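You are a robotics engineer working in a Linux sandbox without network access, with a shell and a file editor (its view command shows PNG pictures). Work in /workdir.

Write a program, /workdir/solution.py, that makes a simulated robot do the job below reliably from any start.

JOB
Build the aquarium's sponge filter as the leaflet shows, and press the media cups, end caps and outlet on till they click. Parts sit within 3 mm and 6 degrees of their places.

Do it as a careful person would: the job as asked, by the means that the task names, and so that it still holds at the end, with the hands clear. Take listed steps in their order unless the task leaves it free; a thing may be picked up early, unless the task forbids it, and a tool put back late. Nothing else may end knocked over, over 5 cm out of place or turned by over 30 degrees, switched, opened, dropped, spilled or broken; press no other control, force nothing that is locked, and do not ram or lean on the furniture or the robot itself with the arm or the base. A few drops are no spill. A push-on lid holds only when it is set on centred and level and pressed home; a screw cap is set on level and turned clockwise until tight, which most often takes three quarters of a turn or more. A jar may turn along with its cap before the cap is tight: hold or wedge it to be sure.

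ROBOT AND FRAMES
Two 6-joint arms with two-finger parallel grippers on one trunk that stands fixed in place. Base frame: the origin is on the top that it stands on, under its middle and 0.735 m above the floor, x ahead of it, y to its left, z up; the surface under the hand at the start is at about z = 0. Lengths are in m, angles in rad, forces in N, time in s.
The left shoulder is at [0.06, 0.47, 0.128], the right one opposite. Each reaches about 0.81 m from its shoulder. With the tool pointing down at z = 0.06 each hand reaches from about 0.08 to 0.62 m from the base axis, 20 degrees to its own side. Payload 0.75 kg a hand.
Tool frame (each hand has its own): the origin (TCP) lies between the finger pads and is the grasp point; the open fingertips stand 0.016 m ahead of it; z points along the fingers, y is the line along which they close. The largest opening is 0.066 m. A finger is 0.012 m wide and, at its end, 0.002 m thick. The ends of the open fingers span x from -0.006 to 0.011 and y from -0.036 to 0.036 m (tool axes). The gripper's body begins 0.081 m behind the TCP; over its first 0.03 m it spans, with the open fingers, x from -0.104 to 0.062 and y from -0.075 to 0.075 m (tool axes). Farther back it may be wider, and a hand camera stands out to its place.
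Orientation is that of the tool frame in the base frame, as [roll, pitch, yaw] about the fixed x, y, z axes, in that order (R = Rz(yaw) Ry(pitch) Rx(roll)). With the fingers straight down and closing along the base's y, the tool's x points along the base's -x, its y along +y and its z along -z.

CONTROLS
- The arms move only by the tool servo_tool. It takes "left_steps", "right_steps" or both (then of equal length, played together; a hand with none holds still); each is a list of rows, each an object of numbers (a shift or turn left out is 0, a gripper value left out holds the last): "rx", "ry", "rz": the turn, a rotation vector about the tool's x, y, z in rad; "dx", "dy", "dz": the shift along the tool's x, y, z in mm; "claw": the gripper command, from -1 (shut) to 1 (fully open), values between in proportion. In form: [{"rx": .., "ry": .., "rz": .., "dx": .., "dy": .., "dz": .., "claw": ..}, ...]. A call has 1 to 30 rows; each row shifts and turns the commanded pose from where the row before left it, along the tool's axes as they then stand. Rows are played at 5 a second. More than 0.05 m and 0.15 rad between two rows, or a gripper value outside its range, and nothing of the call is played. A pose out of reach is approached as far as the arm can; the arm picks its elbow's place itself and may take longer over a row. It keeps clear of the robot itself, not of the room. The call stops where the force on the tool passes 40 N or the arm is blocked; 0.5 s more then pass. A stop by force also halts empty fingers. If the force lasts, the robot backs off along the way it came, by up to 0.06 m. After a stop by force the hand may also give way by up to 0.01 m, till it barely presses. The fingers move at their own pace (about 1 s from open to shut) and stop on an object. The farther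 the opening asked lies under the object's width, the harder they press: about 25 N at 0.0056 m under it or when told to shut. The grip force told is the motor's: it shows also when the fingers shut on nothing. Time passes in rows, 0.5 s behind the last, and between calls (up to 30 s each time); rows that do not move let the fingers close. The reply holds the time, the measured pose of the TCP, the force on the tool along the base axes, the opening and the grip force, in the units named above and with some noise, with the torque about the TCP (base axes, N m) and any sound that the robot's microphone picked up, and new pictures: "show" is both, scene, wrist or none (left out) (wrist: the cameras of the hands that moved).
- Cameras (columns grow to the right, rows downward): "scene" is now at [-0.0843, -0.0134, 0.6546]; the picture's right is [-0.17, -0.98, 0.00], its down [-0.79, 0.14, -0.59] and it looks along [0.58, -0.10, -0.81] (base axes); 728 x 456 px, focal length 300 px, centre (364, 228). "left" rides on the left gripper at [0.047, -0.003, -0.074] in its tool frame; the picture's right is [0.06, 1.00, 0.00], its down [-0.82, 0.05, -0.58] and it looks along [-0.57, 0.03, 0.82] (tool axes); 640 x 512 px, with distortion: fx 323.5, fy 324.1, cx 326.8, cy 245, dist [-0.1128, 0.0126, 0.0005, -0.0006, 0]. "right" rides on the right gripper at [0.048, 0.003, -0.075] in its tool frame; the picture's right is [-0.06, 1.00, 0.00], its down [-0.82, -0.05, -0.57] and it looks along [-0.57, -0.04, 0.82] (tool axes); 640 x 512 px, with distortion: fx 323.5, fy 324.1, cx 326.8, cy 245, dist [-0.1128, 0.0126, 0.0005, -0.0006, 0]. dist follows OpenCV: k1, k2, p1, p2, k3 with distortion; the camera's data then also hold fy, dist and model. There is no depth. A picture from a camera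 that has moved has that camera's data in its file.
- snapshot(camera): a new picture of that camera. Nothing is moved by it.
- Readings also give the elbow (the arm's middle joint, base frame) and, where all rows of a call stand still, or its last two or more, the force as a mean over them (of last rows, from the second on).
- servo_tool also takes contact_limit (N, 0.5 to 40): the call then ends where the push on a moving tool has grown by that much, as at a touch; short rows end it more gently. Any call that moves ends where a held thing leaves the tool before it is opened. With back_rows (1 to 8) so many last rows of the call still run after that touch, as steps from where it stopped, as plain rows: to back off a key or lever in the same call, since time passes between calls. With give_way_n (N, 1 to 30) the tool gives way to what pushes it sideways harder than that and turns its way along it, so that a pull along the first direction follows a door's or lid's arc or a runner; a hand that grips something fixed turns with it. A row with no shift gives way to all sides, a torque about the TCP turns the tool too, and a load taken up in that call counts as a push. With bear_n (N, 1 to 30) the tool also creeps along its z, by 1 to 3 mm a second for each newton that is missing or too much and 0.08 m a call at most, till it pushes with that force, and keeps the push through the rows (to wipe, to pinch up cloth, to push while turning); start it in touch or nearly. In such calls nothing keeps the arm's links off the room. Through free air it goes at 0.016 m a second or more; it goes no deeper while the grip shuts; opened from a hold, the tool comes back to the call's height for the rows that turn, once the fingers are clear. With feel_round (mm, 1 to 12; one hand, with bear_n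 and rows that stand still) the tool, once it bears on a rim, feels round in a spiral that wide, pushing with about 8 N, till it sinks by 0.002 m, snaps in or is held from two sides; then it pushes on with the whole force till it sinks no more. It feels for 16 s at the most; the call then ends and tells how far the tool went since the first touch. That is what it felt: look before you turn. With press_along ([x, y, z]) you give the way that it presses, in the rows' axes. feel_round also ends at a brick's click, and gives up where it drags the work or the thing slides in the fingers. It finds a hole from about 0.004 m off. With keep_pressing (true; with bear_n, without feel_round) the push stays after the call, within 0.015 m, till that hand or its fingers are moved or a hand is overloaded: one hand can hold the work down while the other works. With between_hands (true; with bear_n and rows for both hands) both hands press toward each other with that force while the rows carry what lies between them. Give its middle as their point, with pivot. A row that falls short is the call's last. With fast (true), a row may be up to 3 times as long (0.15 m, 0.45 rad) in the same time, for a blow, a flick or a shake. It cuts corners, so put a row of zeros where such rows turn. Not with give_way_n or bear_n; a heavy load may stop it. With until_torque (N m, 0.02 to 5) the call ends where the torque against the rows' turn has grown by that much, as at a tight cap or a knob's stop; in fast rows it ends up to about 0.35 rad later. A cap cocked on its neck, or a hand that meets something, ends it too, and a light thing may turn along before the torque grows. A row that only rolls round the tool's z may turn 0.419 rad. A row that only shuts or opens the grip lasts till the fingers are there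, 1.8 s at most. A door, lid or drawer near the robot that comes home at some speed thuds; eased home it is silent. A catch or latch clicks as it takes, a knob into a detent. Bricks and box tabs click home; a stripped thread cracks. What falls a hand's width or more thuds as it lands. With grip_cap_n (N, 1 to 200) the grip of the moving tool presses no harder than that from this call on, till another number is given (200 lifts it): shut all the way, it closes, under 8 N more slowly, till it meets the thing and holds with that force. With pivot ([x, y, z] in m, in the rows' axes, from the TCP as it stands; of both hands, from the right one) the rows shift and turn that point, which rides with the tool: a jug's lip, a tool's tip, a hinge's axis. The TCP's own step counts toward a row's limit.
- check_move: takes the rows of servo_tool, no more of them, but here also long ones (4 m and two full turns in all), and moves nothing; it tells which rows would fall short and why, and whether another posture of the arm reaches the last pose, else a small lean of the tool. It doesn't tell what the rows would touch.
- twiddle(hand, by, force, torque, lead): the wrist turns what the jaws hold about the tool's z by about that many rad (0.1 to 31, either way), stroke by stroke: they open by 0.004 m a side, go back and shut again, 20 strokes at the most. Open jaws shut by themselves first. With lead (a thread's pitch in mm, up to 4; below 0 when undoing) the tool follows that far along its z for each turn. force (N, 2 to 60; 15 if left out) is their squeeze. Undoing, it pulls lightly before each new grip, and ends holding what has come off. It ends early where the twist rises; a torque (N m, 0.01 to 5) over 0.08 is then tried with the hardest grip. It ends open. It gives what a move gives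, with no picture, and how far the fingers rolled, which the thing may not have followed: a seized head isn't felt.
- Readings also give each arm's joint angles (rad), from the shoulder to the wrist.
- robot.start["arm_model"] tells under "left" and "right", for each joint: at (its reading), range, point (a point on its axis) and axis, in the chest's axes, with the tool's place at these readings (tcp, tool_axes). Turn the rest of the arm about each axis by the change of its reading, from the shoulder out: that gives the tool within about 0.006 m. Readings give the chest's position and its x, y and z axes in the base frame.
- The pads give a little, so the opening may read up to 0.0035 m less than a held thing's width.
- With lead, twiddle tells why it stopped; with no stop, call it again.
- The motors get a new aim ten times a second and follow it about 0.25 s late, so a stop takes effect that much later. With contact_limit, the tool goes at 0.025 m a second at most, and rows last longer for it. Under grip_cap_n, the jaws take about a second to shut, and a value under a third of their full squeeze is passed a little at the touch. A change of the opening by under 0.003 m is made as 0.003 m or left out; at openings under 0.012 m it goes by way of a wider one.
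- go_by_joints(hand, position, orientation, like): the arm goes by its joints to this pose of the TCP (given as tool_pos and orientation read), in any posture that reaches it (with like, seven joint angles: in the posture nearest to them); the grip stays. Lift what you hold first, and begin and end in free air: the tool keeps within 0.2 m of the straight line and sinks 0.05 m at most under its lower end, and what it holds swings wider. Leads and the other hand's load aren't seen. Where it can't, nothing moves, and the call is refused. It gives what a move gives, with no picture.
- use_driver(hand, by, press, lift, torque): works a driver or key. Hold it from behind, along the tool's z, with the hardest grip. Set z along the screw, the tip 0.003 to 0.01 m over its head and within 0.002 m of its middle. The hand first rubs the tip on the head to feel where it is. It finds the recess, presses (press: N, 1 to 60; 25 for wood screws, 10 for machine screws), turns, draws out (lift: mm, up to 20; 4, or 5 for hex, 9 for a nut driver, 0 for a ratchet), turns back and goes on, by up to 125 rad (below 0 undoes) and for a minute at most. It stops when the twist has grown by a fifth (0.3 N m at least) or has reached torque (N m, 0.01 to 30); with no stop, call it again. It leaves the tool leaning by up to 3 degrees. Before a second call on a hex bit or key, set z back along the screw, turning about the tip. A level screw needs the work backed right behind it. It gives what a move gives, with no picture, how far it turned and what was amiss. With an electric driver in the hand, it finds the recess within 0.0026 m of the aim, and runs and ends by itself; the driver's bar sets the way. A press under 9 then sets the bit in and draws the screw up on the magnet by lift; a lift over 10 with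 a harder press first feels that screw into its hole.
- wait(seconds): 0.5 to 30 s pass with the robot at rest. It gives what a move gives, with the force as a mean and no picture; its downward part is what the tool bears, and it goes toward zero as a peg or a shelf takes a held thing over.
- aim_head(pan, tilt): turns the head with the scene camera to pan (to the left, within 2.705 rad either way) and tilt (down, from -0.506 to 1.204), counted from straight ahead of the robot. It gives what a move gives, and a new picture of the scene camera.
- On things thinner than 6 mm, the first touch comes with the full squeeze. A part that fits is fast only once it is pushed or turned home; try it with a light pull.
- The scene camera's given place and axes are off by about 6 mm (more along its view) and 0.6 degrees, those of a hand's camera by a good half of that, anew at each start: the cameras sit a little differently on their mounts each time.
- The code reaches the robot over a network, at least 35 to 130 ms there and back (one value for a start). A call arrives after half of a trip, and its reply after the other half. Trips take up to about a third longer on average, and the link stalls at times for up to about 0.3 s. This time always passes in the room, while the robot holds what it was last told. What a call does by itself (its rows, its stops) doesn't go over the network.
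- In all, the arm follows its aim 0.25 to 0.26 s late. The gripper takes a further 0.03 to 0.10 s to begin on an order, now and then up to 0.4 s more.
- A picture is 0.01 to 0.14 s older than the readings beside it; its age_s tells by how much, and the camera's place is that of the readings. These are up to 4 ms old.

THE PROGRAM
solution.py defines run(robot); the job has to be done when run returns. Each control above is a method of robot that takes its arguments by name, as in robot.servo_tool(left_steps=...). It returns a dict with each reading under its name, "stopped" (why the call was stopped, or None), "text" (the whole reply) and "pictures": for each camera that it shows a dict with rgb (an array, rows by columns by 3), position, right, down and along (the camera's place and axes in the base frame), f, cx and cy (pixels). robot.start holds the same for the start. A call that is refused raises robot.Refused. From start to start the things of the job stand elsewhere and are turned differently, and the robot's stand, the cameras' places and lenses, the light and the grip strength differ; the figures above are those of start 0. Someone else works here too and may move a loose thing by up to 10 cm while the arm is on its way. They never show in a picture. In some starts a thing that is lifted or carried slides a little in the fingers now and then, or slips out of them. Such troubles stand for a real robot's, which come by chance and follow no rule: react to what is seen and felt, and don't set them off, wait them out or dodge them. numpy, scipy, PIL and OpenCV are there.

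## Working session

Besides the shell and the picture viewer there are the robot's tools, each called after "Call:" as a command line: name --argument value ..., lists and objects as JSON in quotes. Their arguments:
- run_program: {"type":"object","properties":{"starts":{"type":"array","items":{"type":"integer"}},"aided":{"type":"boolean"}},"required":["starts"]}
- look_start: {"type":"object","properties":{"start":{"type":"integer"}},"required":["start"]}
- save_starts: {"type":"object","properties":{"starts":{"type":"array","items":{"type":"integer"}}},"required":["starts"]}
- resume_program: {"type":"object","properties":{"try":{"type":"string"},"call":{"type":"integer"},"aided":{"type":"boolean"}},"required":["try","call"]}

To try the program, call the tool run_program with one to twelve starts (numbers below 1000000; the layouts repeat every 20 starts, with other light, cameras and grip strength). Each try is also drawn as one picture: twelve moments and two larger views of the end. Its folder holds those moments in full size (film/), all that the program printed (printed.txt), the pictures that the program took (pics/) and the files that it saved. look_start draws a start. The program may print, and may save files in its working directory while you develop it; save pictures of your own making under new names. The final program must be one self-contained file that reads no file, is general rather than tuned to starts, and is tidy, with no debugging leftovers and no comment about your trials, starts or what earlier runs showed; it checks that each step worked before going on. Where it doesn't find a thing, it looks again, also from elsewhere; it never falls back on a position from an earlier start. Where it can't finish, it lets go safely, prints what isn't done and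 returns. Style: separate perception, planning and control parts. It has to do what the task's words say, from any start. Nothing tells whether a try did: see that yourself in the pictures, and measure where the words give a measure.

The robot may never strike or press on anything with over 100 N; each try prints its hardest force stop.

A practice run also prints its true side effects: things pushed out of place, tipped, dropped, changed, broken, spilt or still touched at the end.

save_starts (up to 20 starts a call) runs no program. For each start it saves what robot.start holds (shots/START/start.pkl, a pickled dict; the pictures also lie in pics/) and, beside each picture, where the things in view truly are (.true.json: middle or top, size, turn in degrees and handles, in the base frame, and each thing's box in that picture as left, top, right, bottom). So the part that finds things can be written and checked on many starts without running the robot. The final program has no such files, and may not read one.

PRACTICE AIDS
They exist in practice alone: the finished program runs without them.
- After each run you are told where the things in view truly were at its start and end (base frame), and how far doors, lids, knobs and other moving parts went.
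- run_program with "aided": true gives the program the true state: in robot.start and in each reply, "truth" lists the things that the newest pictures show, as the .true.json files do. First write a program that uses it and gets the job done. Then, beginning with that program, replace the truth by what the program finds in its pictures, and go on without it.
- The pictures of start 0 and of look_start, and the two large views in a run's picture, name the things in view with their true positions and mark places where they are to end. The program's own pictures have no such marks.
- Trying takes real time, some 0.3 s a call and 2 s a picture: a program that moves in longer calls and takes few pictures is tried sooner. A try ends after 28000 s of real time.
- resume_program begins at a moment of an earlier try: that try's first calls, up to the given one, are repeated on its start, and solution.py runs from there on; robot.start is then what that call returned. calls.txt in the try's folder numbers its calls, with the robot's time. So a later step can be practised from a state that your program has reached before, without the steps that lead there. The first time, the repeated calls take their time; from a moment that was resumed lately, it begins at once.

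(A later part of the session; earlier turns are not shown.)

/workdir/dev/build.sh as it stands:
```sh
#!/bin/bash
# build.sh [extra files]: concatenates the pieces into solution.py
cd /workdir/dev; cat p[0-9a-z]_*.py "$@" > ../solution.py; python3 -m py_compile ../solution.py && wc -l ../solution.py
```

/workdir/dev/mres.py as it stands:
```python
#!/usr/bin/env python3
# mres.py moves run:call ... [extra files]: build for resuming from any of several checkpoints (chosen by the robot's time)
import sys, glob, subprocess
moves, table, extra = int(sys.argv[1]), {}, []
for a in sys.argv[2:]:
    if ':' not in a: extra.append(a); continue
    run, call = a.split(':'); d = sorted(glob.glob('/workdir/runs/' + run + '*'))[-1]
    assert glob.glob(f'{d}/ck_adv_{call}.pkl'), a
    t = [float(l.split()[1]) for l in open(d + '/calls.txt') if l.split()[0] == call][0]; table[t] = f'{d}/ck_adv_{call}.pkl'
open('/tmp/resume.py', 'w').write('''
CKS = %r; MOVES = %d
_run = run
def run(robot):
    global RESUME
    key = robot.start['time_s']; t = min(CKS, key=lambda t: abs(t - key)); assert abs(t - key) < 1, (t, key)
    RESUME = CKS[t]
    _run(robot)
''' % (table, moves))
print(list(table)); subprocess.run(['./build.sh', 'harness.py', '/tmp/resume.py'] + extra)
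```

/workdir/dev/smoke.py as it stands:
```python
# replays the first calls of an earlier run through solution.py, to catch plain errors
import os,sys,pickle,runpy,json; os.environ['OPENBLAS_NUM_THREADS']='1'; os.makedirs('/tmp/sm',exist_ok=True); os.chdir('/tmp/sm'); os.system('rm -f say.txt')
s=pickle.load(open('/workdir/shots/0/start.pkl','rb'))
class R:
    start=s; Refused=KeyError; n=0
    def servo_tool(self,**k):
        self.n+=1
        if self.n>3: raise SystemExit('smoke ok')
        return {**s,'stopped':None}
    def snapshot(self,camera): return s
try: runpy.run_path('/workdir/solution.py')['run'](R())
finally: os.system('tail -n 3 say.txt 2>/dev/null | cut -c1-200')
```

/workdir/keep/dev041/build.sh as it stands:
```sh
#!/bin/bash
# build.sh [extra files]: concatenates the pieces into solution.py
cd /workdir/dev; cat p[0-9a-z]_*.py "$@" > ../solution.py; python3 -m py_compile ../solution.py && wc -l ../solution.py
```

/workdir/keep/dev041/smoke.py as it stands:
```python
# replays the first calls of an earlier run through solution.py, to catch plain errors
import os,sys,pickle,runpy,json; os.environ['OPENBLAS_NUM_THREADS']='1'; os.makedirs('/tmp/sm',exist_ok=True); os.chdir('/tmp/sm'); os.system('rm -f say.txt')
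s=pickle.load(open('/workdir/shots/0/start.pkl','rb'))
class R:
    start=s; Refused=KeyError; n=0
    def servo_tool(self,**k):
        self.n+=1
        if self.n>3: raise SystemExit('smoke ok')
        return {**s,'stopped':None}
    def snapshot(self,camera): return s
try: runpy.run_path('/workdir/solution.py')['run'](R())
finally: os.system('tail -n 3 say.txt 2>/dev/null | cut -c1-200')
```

```bash
cd /workdir/dev; ./build.sh harness.py && python3 smoke.py | tail -1; ./mres.py 8 042_start231:247
```

```text
2380 ../solution.py
[3]   see scene boar:0.99/378/4.3
2388 ../solution.py
[597.1]
```

Call:
resume_program --try "042_start231" --call 247 --aided true

```text
start 231: the program ran to its end; ended at 924 s after 133 calls; force stops 0; side effects: none; picture: runs/043_start231/film.png
truly, at the start (base frame, m): strainer middle [0.33, 0.115, 0.052], turned 103.0 degrees; filter sponge middle [0.31, 0.312, 0.039], turned 135.0 degrees; strainer middle [0.273, -0.088, 0.052], turned -66.0 degrees; filter sponge middle [0.324, -0.341, 0.039], turned -105.0 degrees; lift tube middle [0.469, 0.055, 0.089], turned -90.0 degrees; media cup middle [0.34, 0.178, 0.032], turned -101.0 degrees; end cap middle [0.313, 0.24, 0.018], turned -54.0 degrees; media cup middle [0.475, -0.098, 0.032], turned 42.0 degrees; end cap middle [0.409, -0.342, 0.018], turned 5.0 degrees; outlet middle [0.457, -0.186, 0.021], turned -14.0 degrees; weighted filter foot middle [0.34, -0.015, 0.026], turned -90.0 degrees; work board middle [0.362, -0.015, 0.012], turned -90.0 degrees; leaflet middle [0.659, -0.055, 0.133], turned -91.0 degrees
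truly, at the end (base frame, m): filter sponge middle [0.338, 0.051, 0.113], turned -82.0 degrees; filter sponge middle [0.337, -0.076, 0.113], turned 127.0 degrees; lift tube middle [0.338, -0.013, 0.113], turned -162.0 degrees; media cup middle [0.338, -0.076, 0.056], turned -15.0 degrees; end cap middle [0.337, -0.076, 0.152], turned 41.0 degrees; media cup middle [0.338, 0.052, 0.056], turned 49.0 degrees; end cap middle [0.338, 0.052, 0.152], turned -112.0 degrees; outlet middle [0.332, -0.013, 0.199], turned -88.0 degrees; weighted filter foot middle [0.338, -0.012, 0.026], turned -90.0 degrees; work board middle [0.362, -0.015, 0.012], turned -90.0 degrees
the lift tube has been pushed out of its seat
```

```bash
cd /workdir/dev; grep "CHECK\|TAKE" /workdir/runs/043_start231/say.txt | cut -c1-110; ./build.sh harness.py
```

```text
[253] TAKE tube left cost 1.6 slants 30 29 w 17 in place [340. -13. 116.] t0 tube [338, -12, 113] t0
[269] CHECK tube click False home True [ 0.  -0.1  1.5  0.   0.   0. ] tube [338, -13, 113] t0; foot [338, -12
[275] TAKE cap right cost 1.1 slants 20 19 w 27  [ 411. -343.   18.] t0 cap [313, 240, 18] t0; cap [409, -342,
[302] CHECK cap click True home True [-0.1 -0.3  0.6 -0.2 -0.1  0. ] cap [313, 240, 18] t0; cap [338, 52, 152]
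[308] TAKE cap left cost 1.4 slants 29 29 w 27  [315. 240.  18.] t0 cap [313, 240, 18] t0; cap [338, 52, 152] 
[334] CHECK cap click True home True [-0.1  0.5  0.6  0.1  0.3  0. ] cap [337, -76, 152] t0; cap [338, 52, 152
[341] TAKE outl right cost 3.9 slants 32 59 w 39  [ 459. -186.   21.] t90 outlet [457, -186, 21] t90
[369] CHECK outl click True home True [ 0.1 -0.3  0.7  0.3 -0.   1.7] outlet [332, -13, 199] t0; foot [338, -1
2380 ../solution.py
```

Call:
run_program --starts '[232,233,234,235,236,237,238,239,242,243,251,257]' --aided true

```text
start 232: the program ran to its end; ended at 893 s after 385 calls; force stops 0; side effects: none; picture: runs/044_start232/film.png
truly, at the start (base frame, m): strainer middle [0.448, 0.221, 0.052], turned -174.0 degrees; filter sponge middle [0.436, 0.313, 0.039], turned 38.0 degrees; strainer middle [0.508, 0.024, 0.052], turned -172.0 degrees; filter sponge middle [0.385, -0.327, 0.039], turned -102.0 degrees; lift tube middle [0.469, 0.105, 0.089], turned -90.0 degrees; media cup middle [0.316, 0.232, 0.032], turned 13.0 degrees; end cap middle [0.285, 0.384, 0.018], turned -73.0 degrees; media cup middle [0.293, -0.178, 0.032], turned 76.0 degrees; end cap middle [0.498, -0.231, 0.018], turned -139.0 degrees; outlet middle [0.453, -0.007, 0.021], turned -122.0 degrees; weighted filter foot middle [0.339, 0.035, 0.026], turned -90.0 degrees; work board middle [0.362, 0.035, 0.012], turned -90.0 degrees; leaflet middle [0.642, -0.028, 0.133], turned -91.0 degrees
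truly, at the end (base frame, m): filter sponge middle [0.339, 0.1, 0.113], turned 23.0 degrees; filter sponge middle [0.339, -0.028, 0.113], turned 127.0 degrees; lift tube middle [0.339, 0.035, 0.113], turned 137.0 degrees; media cup middle [0.339, 0.1, 0.056], turned 4.0 degrees; end cap middle [0.339, 0.1, 0.152], turned -18.0 degrees; media cup middle [0.339, -0.028, 0.056], turned 95.0 degrees; end cap middle [0.339, -0.028, 0.152], turned -123.0 degrees; outlet middle [0.333, 0.036, 0.199], turned -91.0 degrees; weighted filter foot middle [0.339, 0.036, 0.026], turned -90.0 degrees; work board middle [0.362, 0.035, 0.012], turned -90.0 degrees

start 233: the program ran to its end; ended at 847 s after 374 calls; force stops 0; side effects: none; picture: runs/044_start233/film.png
truly, at the start (base frame, m): strainer middle [0.504, 0.097, 0.052], turned -173.0 degrees; filter sponge middle [0.47, 0.216, 0.039], turned 33.0 degrees; strainer middle [0.489, -0.219, 0.02], turned -147.0 degrees; filter sponge middle [0.454, -0.344, 0.039], turned -19.0 degrees; lift tube middle [0.469, 0.055, 0.089], turned -90.0 degrees; media cup middle [0.279, 0.16, 0.032], turned -90.0 degrees; end cap middle [0.334, 0.345, 0.018], turned -140.0 degrees; media cup middle [0.469, -0.092, 0.032], turned 154.0 degrees; end cap middle [0.353, -0.322, 0.018], turned -145.0 degrees; outlet middle [0.507, -0.157, 0.021], turned -90.0 degrees; weighted filter foot middle [0.34, -0.015, 0.026], turned -90.0 degrees; work board middle [0.362, -0.015, 0.012], turned -90.0 degrees; leaflet middle [0.656, -0.014, 0.133], turned -89.0 degrees
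truly, at the end (base frame, m): filter sponge middle [0.339, 0.053, 0.113], turned 18.0 degrees; filter sponge middle [0.34, -0.075, 0.113], turned 4.0 degrees; lift tube middle [0.339, -0.011, 0.113], turned -110.0 degrees; media cup middle [0.34, -0.075, 0.056], turned -108.0 degrees; end cap middle [0.338, 0.053, 0.152], turned 33.0 degrees; media cup middle [0.339, 0.053, 0.056], turned 172.0 degrees; end cap middle [0.339, -0.075, 0.152], turned -73.0 degrees; outlet middle [0.333, -0.012, 0.199], turned -88.0 degrees; weighted filter foot middle [0.339, -0.011, 0.026], turned -89.0 degrees; work board middle [0.362, -0.015, 0.012], turned -90.0 degrees

start 234: the program ran to its end; ended at 951 s after 389 calls; force stops 0; side effects: none; picture: runs/044_start234/film.png
truly, at the start (base frame, m): strainer middle [0.432, 0.098, 0.052], turned 82.0 degrees; filter sponge middle [0.422, 0.334, 0.039], turned 98.0 degrees; strainer middle [0.272, -0.041, 0.052], turned -27.0 degrees; filter sponge middle [0.387, -0.338, 0.039], turned -26.0 degrees; lift tube middle [0.469, 0.055, 0.089], turned -90.0 degrees; media cup middle [0.324, 0.181, 0.032], turned -164.0 degrees; end cap middle [0.312, 0.355, 0.018], turned -157.0 degrees; media cup middle [0.452, -0.234, 0.032], turned 177.0 degrees; end cap middle [0.282, -0.312, 0.018], turned -170.0 degrees; outlet middle [0.372, -0.224, 0.022], turned 71.0 degrees; weighted filter foot middle [0.34, -0.015, 0.026], turned -90.0 degrees; work board middle [0.362, -0.015, 0.012], turned -90.0 degrees; leaflet middle [0.666, -0.027, 0.133], turned -91.0 degrees
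truly, at the end (base frame, m): filter sponge middle [0.337, 0.047, 0.113], turned -123.0 degrees; filter sponge middle [0.337, -0.081, 0.113], turned -158.0 degrees; lift tube middle [0.337, -0.017, 0.113], turned -109.0 degrees; media cup middle [0.337, -0.081, 0.056], turned -167.0 degrees; end cap middle [0.337, 0.048, 0.152], turned -119.0 degrees; media cup middle [0.337, 0.047, 0.056], turned -149.0 degrees; end cap middle [0.337, -0.081, 0.152], turned 167.0 degrees; outlet middle [0.331, -0.017, 0.199], turned -88.0 degrees; weighted filter foot middle [0.337, -0.017, 0.026], turned -90.0 degrees; work board middle [0.362, -0.015, 0.012], turned -90.0 degrees
the media cup is not where it was

start 235: the program ran to its end; ended at 952 s after 402 calls; force stops 0; side effects: none; picture: runs/044_start235/film.png
truly, at the start (base frame, m): strainer middle [0.444, 0.2, 0.052], turned -11.0 degrees; filter sponge middle [0.368, 0.387, 0.039], turned -128.0 degrees; strainer middle [0.272, 0.034, 0.052], turned -68.0 degrees; filter sponge middle [0.339, -0.301, 0.039], turned 102.0 degrees; lift tube middle [0.469, 0.105, 0.089], turned -90.0 degrees; media cup middle [0.325, 0.207, 0.032], turned 70.0 degrees; end cap middle [0.295, 0.34, 0.018], turned 135.0 degrees; media cup middle [0.502, -0.019, 0.032], turned -31.0 degrees; end cap middle [0.35, -0.231, 0.018], turned -28.0 degrees; outlet middle [0.435, -0.097, 0.021], turned -47.0 degrees; weighted filter foot middle [0.34, 0.035, 0.026], turned -90.0 degrees; work board middle [0.362, 0.035, 0.012], turned -90.0 degrees; leaflet middle [0.662, 0.008, 0.133], turned -88.0 degrees
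truly, at the end (base frame, m): filter sponge middle [0.337, 0.095, 0.113], turned 46.0 degrees; filter sponge middle [0.336, -0.033, 0.113], turned 38.0 degrees; lift tube middle [0.337, 0.031, 0.113], turned -99.0 degrees; media cup middle [0.337, -0.032, 0.056], turned 44.0 degrees; end cap middle [0.337, 0.096, 0.152], turned 102.0 degrees; media cup middle [0.337, 0.096, 0.056], turned -6.0 degrees; end cap middle [0.337, -0.032, 0.152], turned 128.0 degrees; outlet middle [0.331, 0.031, 0.199], turned -87.0 degrees; weighted filter foot middle [0.337, 0.032, 0.026], turned -90.0 degrees; work board middle [0.362, 0.035, 0.012], turned -90.0 degrees
the sponge has not stayed on

start 236: the program ran to its end; ended at 893 s after 380 calls; force stops 0; side effects: none; picture: runs/044_start236/film.png
truly, at the start (base frame, m): strainer middle [0.339, -0.172, 0.052], turned -142.0 degrees; filter sponge middle [0.393, 0.323, 0.039], turned -40.0 degrees; strainer middle [0.408, -0.026, 0.052], turned 96.0 degrees; filter sponge middle [0.439, -0.312, 0.039], turned 25.0 degrees; lift tube middle [0.469, 0.055, 0.089], turned -90.0 degrees; media cup middle [0.315, 0.162, 0.032], turned -147.0 degrees; end cap middle [0.299, 0.279, 0.018], turned -104.0 degrees; media cup middle [0.465, -0.09, 0.032], turned -98.0 degrees; end cap middle [0.365, -0.348, 0.018], turned 92.0 degrees; outlet middle [0.503, -0.2, 0.021], turned 11.0 degrees; weighted filter foot middle [0.34, -0.015, 0.026], turned -90.0 degrees; work board middle [0.362, -0.015, 0.012], turned -90.0 degrees; leaflet middle [0.653, 0.055, 0.133], turned -91.0 degrees
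truly, at the end (base frame, m): filter sponge middle [0.335, 0.051, 0.113], turned 77.0 degrees; filter sponge middle [0.336, -0.078, 0.113], turned 28.0 degrees; lift tube middle [0.336, -0.014, 0.113], turned -92.0 degrees; media cup middle [0.337, -0.078, 0.056], turned -162.0 degrees; end cap middle [0.336, 0.051, 0.152], turned 88.0 degrees; media cup middle [0.336, 0.05, 0.056], turned -88.0 degrees; end cap middle [0.337, -0.078, 0.152], turned 50.0 degrees; outlet middle [0.33, -0.014, 0.199], turned -89.0 degrees; weighted filter foot middle [0.336, -0.014, 0.026], turned -90.0 degrees; work board middle [0.362, -0.015, 0.012], turned -90.0 degrees

start 237: the program ran to its end; ended at 938 s after 382 calls; force stops 0; side effects: none; picture: runs/044_start237/film.png
truly, at the start (base frame, m): strainer middle [0.491, 0.096, 0.052], turned -67.0 degrees; filter sponge middle [0.398, 0.419, 0.039], turned -96.0 degrees; strainer middle [0.299, -0.11, 0.052], turned -149.0 degrees; filter sponge middle [0.426, -0.264, 0.039], turned 157.0 degrees; lift tube middle [0.469, 0.155, 0.089], turned -90.0 degrees; media cup middle [0.282, 0.3, 0.032], turned 32.0 degrees; end cap middle [0.496, 0.358, 0.018], turned -130.0 degrees; media cup middle [0.446, -0.012, 0.032], turned -41.0 degrees; end cap middle [0.309, -0.219, 0.018], turned -147.0 degrees; outlet middle [0.472, -0.114, 0.021], turned 32.0 degrees; weighted filter foot middle [0.339, 0.085, 0.026], turned -90.0 degrees; work board middle [0.362, 0.085, 0.012], turned -90.0 degrees; leaflet middle [0.655, 0.044, 0.133], turned -87.0 degrees
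truly, at the end (base frame, m): filter sponge middle [0.337, 0.146, 0.113], turned 57.0 degrees; filter sponge middle [0.337, 0.018, 0.113], turned -176.0 degrees; lift tube middle [0.337, 0.082, 0.113], turned -110.0 degrees; media cup middle [0.337, 0.146, 0.056], turned 8.0 degrees; end cap middle [0.337, 0.147, 0.152], turned 147.0 degrees; media cup middle [0.337, 0.018, 0.056], turned -32.0 degrees; end cap middle [0.336, 0.018, 0.152], turned 95.0 degrees; outlet middle [0.33, 0.082, 0.199], turned -88.0 degrees; weighted filter foot middle [0.337, 0.082, 0.026], turned -90.0 degrees; work board middle [0.362, 0.085, 0.012], turned -90.0 degrees

start 238: the program ran to its end; ended at 952 s after 389 calls; force stops 0; side effects: none; picture: runs/044_start238/film.png
truly, at the start (base frame, m): strainer middle [0.389, 0.063, 0.052], turned 85.0 degrees; filter sponge middle [0.501, 0.188, 0.039], turned 117.0 degrees; strainer middle [0.411, -0.012, 0.052], turned 60.0 degrees; filter sponge middle [0.295, -0.358, 0.039], turned -76.0 degrees; lift tube middle [0.469, 0.005, 0.089], turned -90.0 degrees; media cup middle [0.279, 0.11, 0.032], turned -90.0 degrees; end cap middle [0.329, 0.264, 0.018], turned 160.0 degrees; media cup middle [0.3, -0.223, 0.032], turned -120.0 degrees; end cap middle [0.392, -0.397, 0.018], turned 77.0 degrees; outlet middle [0.419, -0.109, 0.021], turned -57.0 degrees; weighted filter foot middle [0.339, -0.065, 0.026], turned -90.0 degrees; work board middle [0.362, -0.065, 0.012], turned -90.0 degrees; leaflet middle [0.658, -0.09, 0.133], turned -90.0 degrees
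truly, at the end (base frame, m): filter sponge middle [0.337, -0.001, 0.113], turned 103.0 degrees; filter sponge middle [0.337, -0.128, 0.113], turned 125.0 degrees; lift tube middle [0.337, -0.065, 0.113], turned -86.0 degrees; media cup middle [0.337, -0.001, 0.056], turned -105.0 degrees; end cap middle [0.337, -0.128, 0.152], turned -128.0 degrees; media cup middle [0.337, -0.129, 0.056], turned -102.0 degrees; end cap middle [0.337, -0.001, 0.152], turned -66.0 degrees; outlet middle [0.331, -0.065, 0.199], turned -89.0 degrees; weighted filter foot middle [0.337, -0.065, 0.026], turned -90.0 degrees; work board middle [0.362, -0.065, 0.012], turned -90.0 degrees
the end cap is not where it was

start 239: the program ran to its end; ended at 941 s after 381 calls; force stops 0; side effects: none; picture: runs/044_start239/film.png
truly, at the start (base frame, m): strainer middle [0.489, -0.061, 0.052], turned -48.0 degrees; filter sponge middle [0.306, 0.175, 0.039], turned 81.0 degrees; strainer middle [0.469, -0.12, 0.052], turned 151.0 degrees; filter sponge middle [0.425, -0.296, 0.039], turned 123.0 degrees; lift tube middle [0.469, 0.005, 0.089], turned -90.0 degrees; media cup middle [0.485, 0.15, 0.032], turned -81.0 degrees; end cap middle [0.366, 0.259, 0.018], turned -172.0 degrees; media cup middle [0.292, -0.287, 0.032], turned 80.0 degrees; end cap middle [0.319, -0.416, 0.018], turned -80.0 degrees; outlet middle [0.421, -0.101, 0.021], turned 96.0 degrees; weighted filter foot middle [0.34, -0.065, 0.026], turned -90.0 degrees; work board middle [0.362, -0.065, 0.012], turned -90.0 degrees; leaflet middle [0.656, -0.077, 0.133], turned -93.0 degrees
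truly, at the end (base frame, m): filter sponge middle [0.338, -0.001, 0.113], turned -133.0 degrees; filter sponge middle [0.339, -0.129, 0.113], turned 144.0 degrees; lift tube middle [0.339, -0.065, 0.113], turned -113.0 degrees; media cup middle [0.339, -0.001, 0.056], turned -109.0 degrees; end cap middle [0.339, -0.001, 0.152], turned -8.0 degrees; media cup middle [0.339, -0.129, 0.056], turned 127.0 degrees; end cap middle [0.339, -0.129, 0.152], turned -41.0 degrees; outlet middle [0.332, -0.065, 0.199], turned -88.0 degrees; weighted filter foot middle [0.339, -0.065, 0.026], turned -90.0 degrees; work board middle [0.362, -0.065, 0.012], turned -90.0 degrees

start 242: the program ran to its end; ended at 986 s after 421 calls; force stops 0; side effects: none; picture: runs/044_start242/film.png
truly, at the start (base frame, m): strainer middle [0.484, 0.12, 0.052], turned -166.0 degrees; filter sponge middle [0.36, 0.354, 0.039], turned -90.0 degrees; strainer middle [0.419, -0.113, 0.035], turned -39.0 degrees; filter sponge middle [0.398, -0.252, 0.039], turned -109.0 degrees; lift tube middle [0.469, 0.055, 0.089], turned -90.0 degrees; media cup middle [0.486, 0.19, 0.032], turned 39.0 degrees; end cap middle [0.323, 0.28, 0.018], turned -18.0 degrees; media cup middle [0.278, -0.239, 0.032], turned -164.0 degrees; end cap middle [0.461, -0.328, 0.018], turned 75.0 degrees; outlet middle [0.414, -0.082, 0.021], turned 94.0 degrees; weighted filter foot middle [0.34, -0.015, 0.026], turned -90.0 degrees; work board middle [0.362, -0.015, 0.012], turned -90.0 degrees; leaflet middle [0.654, 0.049, 0.133], turned -89.0 degrees
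truly, at the end (base frame, m): filter sponge middle [0.338, 0.049, 0.113], turned 36.0 degrees; filter sponge middle [0.338, -0.079, 0.113], turned 130.0 degrees; lift tube middle [0.338, -0.014, 0.113], turned -111.0 degrees; media cup middle [0.338, 0.049, 0.056], turned 33.0 degrees; end cap middle [0.338, 0.05, 0.152], turned 29.0 degrees; media cup middle [0.338, -0.079, 0.056], turned -21.0 degrees; end cap middle [0.338, -0.079, 0.152], turned -146.0 degrees; outlet middle [0.332, -0.015, 0.199], turned -88.0 degrees; weighted filter foot middle [0.338, -0.015, 0.026], turned -90.0 degrees; work board middle [0.362, -0.015, 0.012], turned -90.0 degrees
the right arm stopped in row 6 (right hand): the held thing left the t

start 243: the program ran to its end; ended at 851 s after 356 calls; force stops 0; side effects: none; picture: runs/044_start243/film.png
truly, at the start (base frame, m): strainer middle [0.416, 0.201, 0.052], turned 32.0 degrees; filter sponge middle [0.466, 0.369, 0.039], turned 167.0 degrees; strainer middle [0.454, -0.116, 0.052], turned -16.0 degrees; filter sponge middle [0.449, -0.242, 0.039], turned 113.0 degrees; lift tube middle [0.469, 0.155, 0.089], turned -90.0 degrees; media cup middle [0.484, 0.288, 0.032], turned -158.0 degrees; end cap middle [0.334, 0.361, 0.018], turned -105.0 degrees; media cup middle [0.28, -0.09, 0.032], turned -90.0 degrees; end cap middle [0.283, -0.215, 0.018], turned 91.0 degrees; outlet middle [0.48, -0.045, 0.021], turned -60.0 degrees; weighted filter foot middle [0.34, 0.085, 0.026], turned -90.0 degrees; work board middle [0.362, 0.085, 0.012], turned -90.0 degrees; leaflet middle [0.667, 0.064, 0.133], turned -90.0 degrees
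truly, at the end (base frame, m): filter sponge middle [0.338, 0.15, 0.113], turned 135.0 degrees; filter sponge middle [0.338, 0.021, 0.113], turned 134.0 degrees; lift tube middle [0.338, 0.085, 0.113], turned -103.0 degrees; media cup middle [0.339, 0.15, 0.056], turned 49.0 degrees; end cap middle [0.339, 0.15, 0.152], turned 160.0 degrees; media cup middle [0.338, 0.022, 0.056], turned -81.0 degrees; end cap middle [0.338, 0.021, 0.152], turned -4.0 degrees; outlet middle [0.332, 0.085, 0.199], turned -88.0 degrees; weighted filter foot middle [0.338, 0.086, 0.026], turned -90.0 degrees; work board middle [0.362, 0.085, 0.012], turned -90.0 degrees

start 251: the program ran to its end; ended at 870 s after 374 calls; force stops 0; side effects: none; picture: runs/044_start251/film.png
truly, at the start (base frame, m): strainer middle [0.33, 0.115, 0.052], turned 103.0 degrees; filter sponge middle [0.31, 0.312, 0.039], turned 135.0 degrees; strainer middle [0.273, -0.088, 0.052], turned -66.0 degrees; filter sponge middle [0.324, -0.341, 0.039], turned -105.0 degrees; lift tube middle [0.469, 0.055, 0.089], turned -90.0 degrees; media cup middle [0.34, 0.178, 0.032], turned -101.0 degrees; end cap middle [0.313, 0.24, 0.018], turned -54.0 degrees; media cup middle [0.475, -0.098, 0.032], turned 42.0 degrees; end cap middle [0.409, -0.342, 0.018], turned 5.0 degrees; outlet middle [0.457, -0.186, 0.021], turned -14.0 degrees; weighted filter foot middle [0.34, -0.015, 0.026], turned -90.0 degrees; work board middle [0.362, -0.015, 0.012], turned -90.0 degrees; leaflet middle [0.659, -0.055, 0.133], turned -91.0 degrees
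truly, at the end (base frame, m): filter sponge middle [0.338, 0.048, 0.113], turned -89.0 degrees; filter sponge middle [0.339, -0.08, 0.113], turned 73.0 degrees; lift tube middle [0.338, -0.016, 0.113], turned -175.0 degrees; media cup middle [0.339, -0.08, 0.056], turned -7.0 degrees; end cap middle [0.339, -0.08, 0.152], turned 42.0 degrees; media cup middle [0.338, 0.048, 0.056], turned 50.0 degrees; end cap middle [0.338, 0.048, 0.152], turned -116.0 degrees; outlet middle [0.332, -0.016, 0.199], turned -88.0 degrees; weighted filter foot middle [0.338, -0.016, 0.026], turned -90.0 degrees; work board middle [0.362, -0.015, 0.012], turned -90.0 degrees

start 257: the program ran to its end; ended at 970 s after 384 calls; force stops 0; side effects: none; picture: runs/044_start257/film.png
truly, at the start (base frame, m): strainer middle [0.491, 0.096, 0.052], turned -67.0 degrees; filter sponge middle [0.398, 0.419, 0.039], turned -96.0 degrees; strainer middle [0.299, -0.11, 0.052], turned -149.0 degrees; filter sponge middle [0.426, -0.264, 0.039], turned 157.0 degrees; lift tube middle [0.469, 0.155, 0.089], turned -90.0 degrees; media cup middle [0.282, 0.3, 0.032], turned 32.0 degrees; end cap middle [0.496, 0.358, 0.018], turned -130.0 degrees; media cup middle [0.446, -0.012, 0.032], turned -41.0 degrees; end cap middle [0.309, -0.219, 0.018], turned -147.0 degrees; outlet middle [0.472, -0.114, 0.021], turned 32.0 degrees; weighted filter foot middle [0.339, 0.085, 0.026], turned -90.0 degrees; work board middle [0.362, 0.085, 0.012], turned -90.0 degrees; leaflet middle [0.655, 0.044, 0.133], turned -87.0 degrees
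truly, at the end (base frame, m): filter sponge middle [0.337, 0.148, 0.113], turned 68.0 degrees; filter sponge middle [0.339, 0.02, 0.113], turned 44.0 degrees; lift tube middle [0.338, 0.084, 0.113], turned -100.0 degrees; media cup middle [0.337, 0.148, 0.056], turned 10.0 degrees; end cap middle [0.338, 0.148, 0.152], turned -8.0 degrees; media cup middle [0.338, 0.02, 0.056], turned -25.0 degrees; end cap middle [0.338, 0.019, 0.152], turned 21.0 degrees; outlet middle [0.332, 0.083, 0.199], turned -88.0 degrees; weighted filter foot middle [0.338, 0.084, 0.026], turned -89.0 degrees; work board middle [0.362, 0.085, 0.012], turned -90.0 degrees
```

```bash
cd /workdir; ls; ls dev keep; ls -d */044* 2>/dev/null | head -20; wc -l dev/p*.py
```

```text
__pycache__
dev
keep
pics
runs
shots
solution.py
start0
dev:
bak
build.sh
chaos.py
crop.py
ed.py
evset.py
exp1.py
exp2.py
exp3.py
find1.py
harness.py
lagx.py
leaf.py
leanx.py
leanx2.py
lg.sh
lint.py
mkset.py
mkw.py
mont.py
mres.py
off.py
old
ov.py
p1_geom.py
p2_solid.py
p3_parts.py
p4_edges.py
p5_belief.py
p6_find.py
p7_world.py
p8_plan.py
p9_control.py
pa_job.py
plan1.py
plan2.py
plan3.py
rep.py
res.sh
smoke.py
sum.sh
t4.py

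keep:
dev030
dev041
solution_030.py
runs/044_start232
runs/044_start233
runs/044_start234
runs/044_start235
runs/044_start236
runs/044_start237
runs/044_start238
runs/044_start239
runs/044_start242
runs/044_start243
runs/044_start251
runs/044_start257
   114 dev/p1_geom.py
   102 dev/p2_solid.py
   145 dev/p3_parts.py
   248 dev/p4_edges.py
   241 dev/p5_belief.py
   165 dev/p6_find.py
   308 dev/p7_world.py
   360 dev/p8_plan.py
   126 dev/p9_control.py
   438 dev/pa_job.py
    18 dev/plan1.py
    14 dev/plan2.py
    12 dev/plan3.py
  2291 total
```

```bash
cd /workdir/dev; cat pa_job.py
```

```text
# ======================================================================
# Control, part 2: the job, step by step.
# ======================================================================

class Job:
    """Fetches one part after another, puts it on, and sees that it sits."""

    MOST_MOVES = 60
    MOST_FAILURES = 7
    MOST_PRESSES = 5
    STRIDE = 30 * MM
    TRIES = np.array([0 * X, 0 * X, -X, X, -Y, Y]) * 1.4 * MM
    PUSHES = (4, 9, 14, 18, 22, 26)

    def __init__(self, robot):
        self.robot, self.world = robot, World(robot.start)
        self.arms = {limb: Arm(robot, self.world, limb) for limb in self.world.limbs.values()}
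        self.strategy = Strategy(self.world)
        self.move, self.presses, self.finished = None, Counter(), False
        self.lost_at, self.fallen_kinds, self.searches = [], set(), 0

    def other(self, limb):
        return next(each for each in self.arms if each is not limb)

    def limb_near(self, point):
        return self.world.limbs["left" if point[1] > 0 else "right"]

    # ---- moving

    def way_to(self, limb, tool):
        held = [body for body in self.world.bodies if body.parent is limb.tool]
        load = [(body.kind, body.local) for body in held]
        return route(limb, limb.linkage.solve(tool), self.world.things([limb] + held), load)

    def travel(self, limb, tool, width=None):
        corners = self.way_to(limb, tool)
        if corners is None:
            raise Stuck("there is no free way for the %s arm" % limb.side)
        self.arms[limb].follow(corners, self.STRIDE, width=width)

    def park(self, limb):
        """Takes a hand out of the way; one that is hemmed in draws back first."""
        if np.abs(parking(limb) - limb.tool.pose).max() > 0.05:
            if self.way_to(limb, parking(limb)) is None:
                self.arms[limb].glide(backed_off(limb.tool.pose, STAND_OFF))
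            self.travel(limb, parking(limb), WIDEST)

    def park_both(self):
        if not all([self.attempt(partial(self.park, limb)) for limb in self.arms]):
            raise Stuck("the hands are not clear")

    def go_watch(self, limb, target, slant, across=np.zeros(3), keep_off=()):
        """Brings a hand's camera to where it sees a point.  Tells whether there is such a place."""
        things = self.world.things([limb])
        for tool in islice(viewpoints(limb, target, slant, things + list(keep_off), things, across), 6):
            if (corners := self.way_to(limb, tool)) is not None:
                self.arms[limb].follow(corners, self.STRIDE)
                return True
        return False

    # ---- looking

    def picture(self, camera):
        return Picture(camera, self.robot.snapshot(camera=camera)["pictures"][camera])

    def survey(self):
        """Calibrates the hands' cameras, and finds everything on the board."""
        world = self.world
        pictures = {camera: Picture(camera, data) for camera, data in self.robot.start["pictures"].items()}
        for side in world.limbs:
            world.calibrate(pictures[side])
        world.review(pictures["scene"])
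        for side in world.limbs:
            world.observe(pictures[side], world.bodies)
        self.overlook()
        for y in (0.12, 0.3, -0.12, -0.3):
            unsure = [body for body in world.loose(*PARTS) if not upright(body.pose) or body.kind.keyed]
            self.look_at(np.array([0.4, y, 0.07]), unsure)

    def overlook(self):
        """Clears the view and looks over the whole table."""
        self.park_both()
        for body in self.world.loose(*PARTS):
            body.loosen(body.slack(0.4))
        self.world.review(self.picture("scene"), margin=0.2 * bool(self.lost_at))

    def look_at(self, point, afresh=(), limb=None, across=np.zeros(3)):
        """Has a close look at a point and at what stands round it."""
        limb = limb or self.limb_near(point)
        self.park(self.other(limb))
        if self.go_watch(limb, point, 28 * DEG, across):
            return self.world.review(self.picture(limb.side), afresh, 0.2 * bool(self.lost_at))
        return set()

    def search(self):
        """Looks closely where parts were lost, then over the board and beyond it, till nothing is missing."""
        self.searches += 1
        jitter = np.random.default_rng(self.searches).uniform(-0.04, 0.04, 2)
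        grid = [(x, side * y) for side in (1, -1) for x, y in ((0.42, 0.06), (0.27, 0.08), (0.27, 0.3), (0.44, 0.3))]
        for spot in self.lost_at[-1:] + list(grid + jitter):
            if self.world.missing():
                self.look_at(np.r_[spot, 0.06])

    def sight(self, limbs, body):
        """Measures a held part, and the work beneath it, with some hands' cameras."""
        seen, work = set(), self.world.work()
        for limb in limbs:
            matches = self.world.observe(self.picture(limb.side), work + [body])
            seen |= {each for each, match in matches.items() if match.good}
        if body not in seen:
            raise Stuck("the %s is not seen in the hand" % body.kind.name)
        return seen.intersection(work)

    # ---- handling

    def take(self, move):
        """Grips a part where it is."""
        body, carry = move.body, move.carry
        limb, arm, planned = carry.limb, self.arms[carry.limb], body.pose
        grasp = inverse(planned) @ carry.take
        self.travel(limb, backed_off(carry.take, STAND_OFF), opening_for(carry.width))
        for distance, within in ((0.4 * STAND_OFF, 2 * MM), (0, 1.5 * MM)):
            afresh = [body] if distance and not upright(planned) else []
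            seen = self.world.review(self.picture(limb.side), afresh)
            tool = rolled_like(body.kind, body.pose, planned) @ grasp
            shift = twist_between(carry.take, tool)
            if body not in seen or np.linalg.norm(shift[:3]) > 8 * MM or np.linalg.norm(shift[3:]) > 12 * DEG:
                raise Stuck("the %s is not where it was" % body.kind.name)
            arm.settle(backed_off(tool, distance), PAD, within)
        if not arm.grip(carry.width, body.kind.soft):
            arm.open(opening_for(carry.width))
            raise Stuck("the %s was missed" % body.kind.name)
        body.attach(limb.tool)

    def lift(self, move):
        limb, body = move.carry.limb, move.body
        self.arms[limb].glide(shifted(limb.tool.pose, 30 * MM * Z))
        self.world.heard_click = False
        body.loosen(body.slack(1.5))
        self.sight([limb], body)

    def bring(self, move, base, seat, depth):
        """Carries the held part over a place."""
        fitting = Fitting(move.carry.limb, move.body, base, seat)
        fitting.planned = move.carry.put
        if fitting.plan(move.carry.width, self.world.things([move.body], limbs=False), depth + HOVER) == np.inf:
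            self.doubt_hold(fitting, move.carry.put)
        self.travel(fitting.limb, fitting.tool(depth + HOVER))
        move.body.loosen(move.body.slack(1.2))
        return fitting

    def doubt_hold(self, fitting, intended):
        """Gives up a fitting for which the hand would have to turn far from the pose that was planned."""
        if np.linalg.norm(twist_between(intended, fitting.tool(0))[3:]) > 15 * DEG:
            raise Stuck("the %s has turned in the hand" % fitting.body.kind.name)

    def let_go(self, move, parent):
        limb = move.carry.limb
        arm = self.arms[limb]
        arm.relax()
        move.body.attach(parent)
        arm.open(opening_for(move.carry.width))
        move.body.loosen(spread(1.5, 2))
        arm.glide(backed_off(limb.tool.pose, STAND_OFF))

    def set_down(self, move):
        """Sets the held part down on a free spot of the board."""
        board = self.world.of_kind(BOARD)[0]
        fitting = self.bring(move, board, inverse(board.pose) @ move.spot, 0)
        arm = self.arms[fitting.limb]
        self.world.observe(self.picture(fitting.limb.side), self.world.bodies)
        arm.settle(fitting.tool(9 * MM), fitting.tip(), 2.5 * MM)
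        arm.glide(fitting.tool(-1.5 * MM), 2.5 * MM, free=False)
        self.let_go(move, self.world.belief)
        move.body.rest(move.spot, 2)
        self.move = None

    def post_watch(self, fitting, step):
        """Brings the free hand's camera to the side of a place.  Returns the hands that see the place."""
        limb, helper = fitting.limb, self.other(fitting.limb)
        sweep = limb.pieces(fitting.tool(0)) + limb.pieces(backed_off(fitting.tool(0), STAND_OFF))
        mouth, across = transform(self.world.foot.pose, step.mouth()), np.cross(limb.tool.pose[:3, 1], Z)
        return [limb] + [helper] * self.go_watch(helper, mouth, 60 * DEG, across, sweep)

    def put_on(self, move):
        """Brings the held part to its place.  Returns the fitting, and the hands that watch it."""
        step = move.step
        fitting = self.bring(move, self.world.foot, step.seat, step.depth)
        watchers = self.post_watch(fitting, step)
        if not (self.poise if step.kind.soft else self.insert)(fitting, step, watchers):
            self.recover()
            self.doubt_ends(move.body)
            raise Stuck("the %s does not go on" % step.kind.name)
        move.body.step = step
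        return fitting, watchers

    def aim(self, fitting, step, watchers, aside=np.zeros(3)):
        """Looks at a held part and its place.  Tells whether that has changed little in where the hand has to be."""
        before = fitting.tool(0)
        if not self.sight(watchers, fitting.body):
            raise Stuck("the foot is not where it was")
        fitting.seat = shifted(self.world.seat_for(step), aside)
        self.doubt_hold(fitting, fitting.planned)
        change = twist_between(before, fitting.tool(0))
        return np.linalg.norm(change[:3]) < 3 * MM and np.linalg.norm(change[3:]) < 3 * DEG

    def line_up(self, fitting, step, watchers, aside=np.zeros(3)):
        """Brings the part square over the mouth of its place, till looking again changes little."""
        for height in (11 * MM, 6 * MM, 6 * MM, 6 * MM):
            steady = self.aim(fitting, step, watchers, aside)
            self.arms[fitting.limb].settle(fitting.tool(step.depth + height), fitting.tip(), 1.3 * MM)
            if steady and height < 10 * MM:
                return
            fitting.body.loosen(fitting.body.slack(0.4))

    def insert(self, fitting, step, watchers):
        """Lowers a hard part past the mouth of its place, if need be a little aside.  Tells whether it went in."""
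        arm, inside = self.arms[fitting.limb], step.depth - 3.5 * MM
        for aside in self.TRIES:
            self.line_up(fitting, step, watchers, aside)
            arm.glide(fitting.tool(step.depth - 7 * MM), 2.5 * MM, free=False)
            if fitting.height() > inside:
                arm.lean(fitting.tool(fitting.height()), fitting.tip(), 4)
            if fitting.height() <= inside:
                return True
            arm.glide(fitting.tool(step.depth + 12 * MM))
            self.loosen_work()
            fitting.body.loosen(fitting.body.slack(1))
        return False

    def poise(self, fitting, step, watchers):
        """Holds a soft part close over its shaft, to which its squashed bore is shut.  Tells whether it is centred."""
        self.line_up(fitting, step, watchers)
        for within in np.linspace(1.2, 2.4, 7) * MM:
            self.arms[fitting.limb].settle(fitting.tool(step.depth + 2 * MM), fitting.tip(), 0.75 * within)
            fitting.body.loosen(fitting.body.slack(0.3))
            self.aim(fitting, step, watchers)
            if fitting.miss() < within and fitting.height() < step.depth + 5 * MM:
                return True
        return False

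    def slide_on(self, fitting, step, width):
        """Takes a soft part down its shaft.  While it is not yet on that, the jaws ease, and guide it as it slides."""
        arm = self.arms[fitting.limb]
        if fitting.height() < step.depth - 3 * MM and fitting.limb.width > width - 4 * MM:
            arm.glide(fitting.tool(3 * MM), 5 * MM, free=False)
        else:
            arm.open(width + 2 * MM, idle_rows=5)

    def press(self, fitting, step):
        """Presses harder and harder till the part clicks, if it is one that does, or slides in the jaws."""
        arm = self.arms[fitting.limb]
        for force in self.PUSHES if step.clicks and not fitting.body.clicked else self.PUSHES[:2]:
            if not self.world.heard_click and fitting.height() > -3.5 * MM:
                arm.lean(fitting.tool(max(fitting.height(), 0)), fitting.tip(), force)

    def loosen_work(self, dragged=0.0):
        """Allows for the work having been pushed a little, and the foot dragged by about so much."""
        for body in self.world.work():
            body.loosen(body.slack(1.0 + dragged / MM if body.kind is FOOT else 0.3))

    def leave_on(self, move, watchers):
        """Lets go of a part that is on its place."""
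        move.body.clicked |= move.step.clicks and self.world.heard_click
        self.world.heard_click = False
        self.let_go(move, self.world.foot)
        self.move = None
        self.check(move.body, move.step, watchers)

    def check(self, body, step, watchers):
        """Looks whether a part that has just been let go is home."""
        world = self.world
        self.loosen_work(world.misfit(body, step)[0])
        height, tilt = (0.4, 0.4) if body.clicked else (3, 1.5)
        body.place(world.foot, step.seat, spread(np.array([0.4, 0.4, height]), np.array([tilt, tilt, 4])))
        seen = [body in world.review(self.picture(limb.side)) for limb in watchers]
        if body not in world.bodies:
            self.note_loss(body)
            raise Stuck("the %s has not stayed on" % body.kind.name)
        self.presses[step] += 1
        down = body.clicked or any(seen) and world.sits(body, 2.5 * MM)
        body.home = down and body.clicked == step.clicks and world.misfit(body, step)[3] < 3 * DEG
        if not down and not world.engaged(body, step):
            body.rest(body.pose, 1, leaning=True)
        elif not body.home and self.presses[step] >= self.MOST_PRESSES:
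            self.leave_be(body)
        elif not body.clicked and self.presses[step] % 2 == 0:
            self.doubt_ends(body)

    def note_loss(self, body):
        self.lost_at.append(body.pose[:2, 3])
        self.fallen_kinds.add(body.kind)

    def doubt_ends(self, body):
        """The ends of a cup or cap look alike.  One that does not fit after a fall is taken to be upside down."""
        if body.kind in self.fallen_kinds & {CUP, CAP}:
            print("the %s seems to be upside down" % body.kind.name)
            body.rest(body.pose @ body.kind.end_over_end, 0.5, leaning=body.step is not None)
            body.ends_told = True

    def leave_be(self, body):
        print("the %s is on its place, but it is not sure that it is home" % body.kind.name)
        body.home, self.presses[body.step] = True, self.MOST_PRESSES

    def audit(self):
        """Opens again the step of a part that has been lifted or knocked askew."""
        for body in self.world.bodies:
            if (body.home and not self.world.fast(body) and self.presses[body.step] < self.MOST_PRESSES
                    and not self.world.sits(body, 4.5 * MM)):
                print("the %s has been pushed out of its seat" % body.kind.name)
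                body.home = False

    # ---- the course of the work

    def choose(self):
        """The next move, on a part that has just been seen from close by."""
        world, examined = self.world, []
        if world.missing() and (self.searches < len(self.lost_at) + 1 or self.lacking()):
            self.search()
        for _ in range(6):
            if self.lacking():
                self.search()
            if self.lacking():
                raise Stuck("not found: " + ", ".join(kind.name for kind in world.missing()))
            move = self.strategy.next_move()
            if move.body in examined:
                break
            examined.append(move.body)
            middle, across = transform(move.body.pose, move.body.kind.centre), np.cross(move.body.pose[:3, 2], Z)
            self.look_at(middle, [move.body], move.carry.limb, across)
        if move.carry.limb is None and move.body.step:
            self.leave_be(move.body)
        if move.carry.limb is None or move.body not in world.bodies:
            raise Stuck("there is no way to take the %s" % move.step.kind.name)
        return move

    def lacking(self):
        """Whether something is missing that is needed for the next step."""
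        missing = self.world.missing()
        return any(missing[kind] for kind in (BOARD, FOOT, self.world.open_steps()[0].kind))

    def advance(self):
        """Makes the next move."""
        move = self.choose()
        limb = move.carry.limb
        self.park(self.other(limb))
        self.move = move
        self.take(move)
        if move.spot is not None:
            self.strategy.relays[move.body] += 1
            self.lift(move)
            self.set_down(move)
            return
        if move.body.step:
            fitting = Fitting(limb, move.body, self.world.foot, move.step.seat)
            watchers = self.post_watch(fitting, move.step)
        else:
            self.lift(move)
            fitting, watchers = self.put_on(move)
        if move.step.kind.soft:
            self.slide_on(fitting, move.step, move.carry.width)
        else:
            self.press(fitting, move.step)
        self.leave_on(move, watchers)

    def recover(self):
        """After a mishap: frees the hand and takes it out of the way.  A part on its place stays there."""
        move, body, limb = self.move, self.move.body, self.move.carry.limb
        arm, taken = self.arms[limb], body.parent is limb.tool
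        self.strategy.shunned.append(limb.tool.pose if taken else move.carry.take)
        if taken and body.step:
            self.leave_on(move, [limb])
        elif taken and arm.holds():
            clear = self.world.foot.pose @ move.step.seat @ pose((move.step.depth + HOVER) * Z)
            arm.glide(shifted(limb.tool.pose, np.clip(clear[2, 3] - body.pose[2, 3], 10 * MM, 0.1) * Z))
            self.park(self.other(limb))
            self.set_down(self.strategy.aside(move))
        else:
            if taken:
                self.world.bodies.remove(body)
                self.note_loss(body)
                self.loosen_work()
            arm.open(opening_for(move.carry.width))
            arm.glide(backed_off(limb.tool.pose, STAND_OFF))
            self.move = None

    def inspect(self):
        """Looks at the finished filter from both sides; a part that has come off opens its step again."""
        middle = transform(self.world.foot.pose, 0.12 * Z)
        for limb in self.arms:
            if self.go_watch(limb, middle, 60 * DEG, Y):
                self.world.review(self.picture(limb.side))
            self.park(limb)
        self.audit()
        self.finished = not self.world.open_steps()

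    def attempt(self, action):
        """Tells whether an action ran to its end."""
        try:
            action()
            return True
        except (Stuck, self.robot.Refused, np.linalg.LinAlgError) as trouble:
            print(trouble)
            return False

    def proceed(self):
        """One round of the work: the next move or, after the last, a look at the result."""
        if self.move:
            self.recover()
        self.overlook()
        self.audit()
        if self.world.open_steps():
            self.advance()
        else:
            self.inspect()

    def stand_clear(self):
        if self.move:
            self.recover()
        self.park_both()

    def run(self):
        self.attempt(self.survey)
        failures = 0
        for _ in range(self.MOST_MOVES):
            failures = 0 if self.attempt(self.proceed) else failures + 1
            if self.finished or failures == self.MOST_FAILURES:
                break
        if not any(self.attempt(self.stand_clear) for _ in range(3)) and self.move:
            self.attempt(lambda: self.arms[self.move.carry.limb].open(WIDEST))
        for step in self.world.open_steps():
            print("not done: the %s is not home on its place" % step.kind.name)


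def run(robot):
    Job(robot).run()
```

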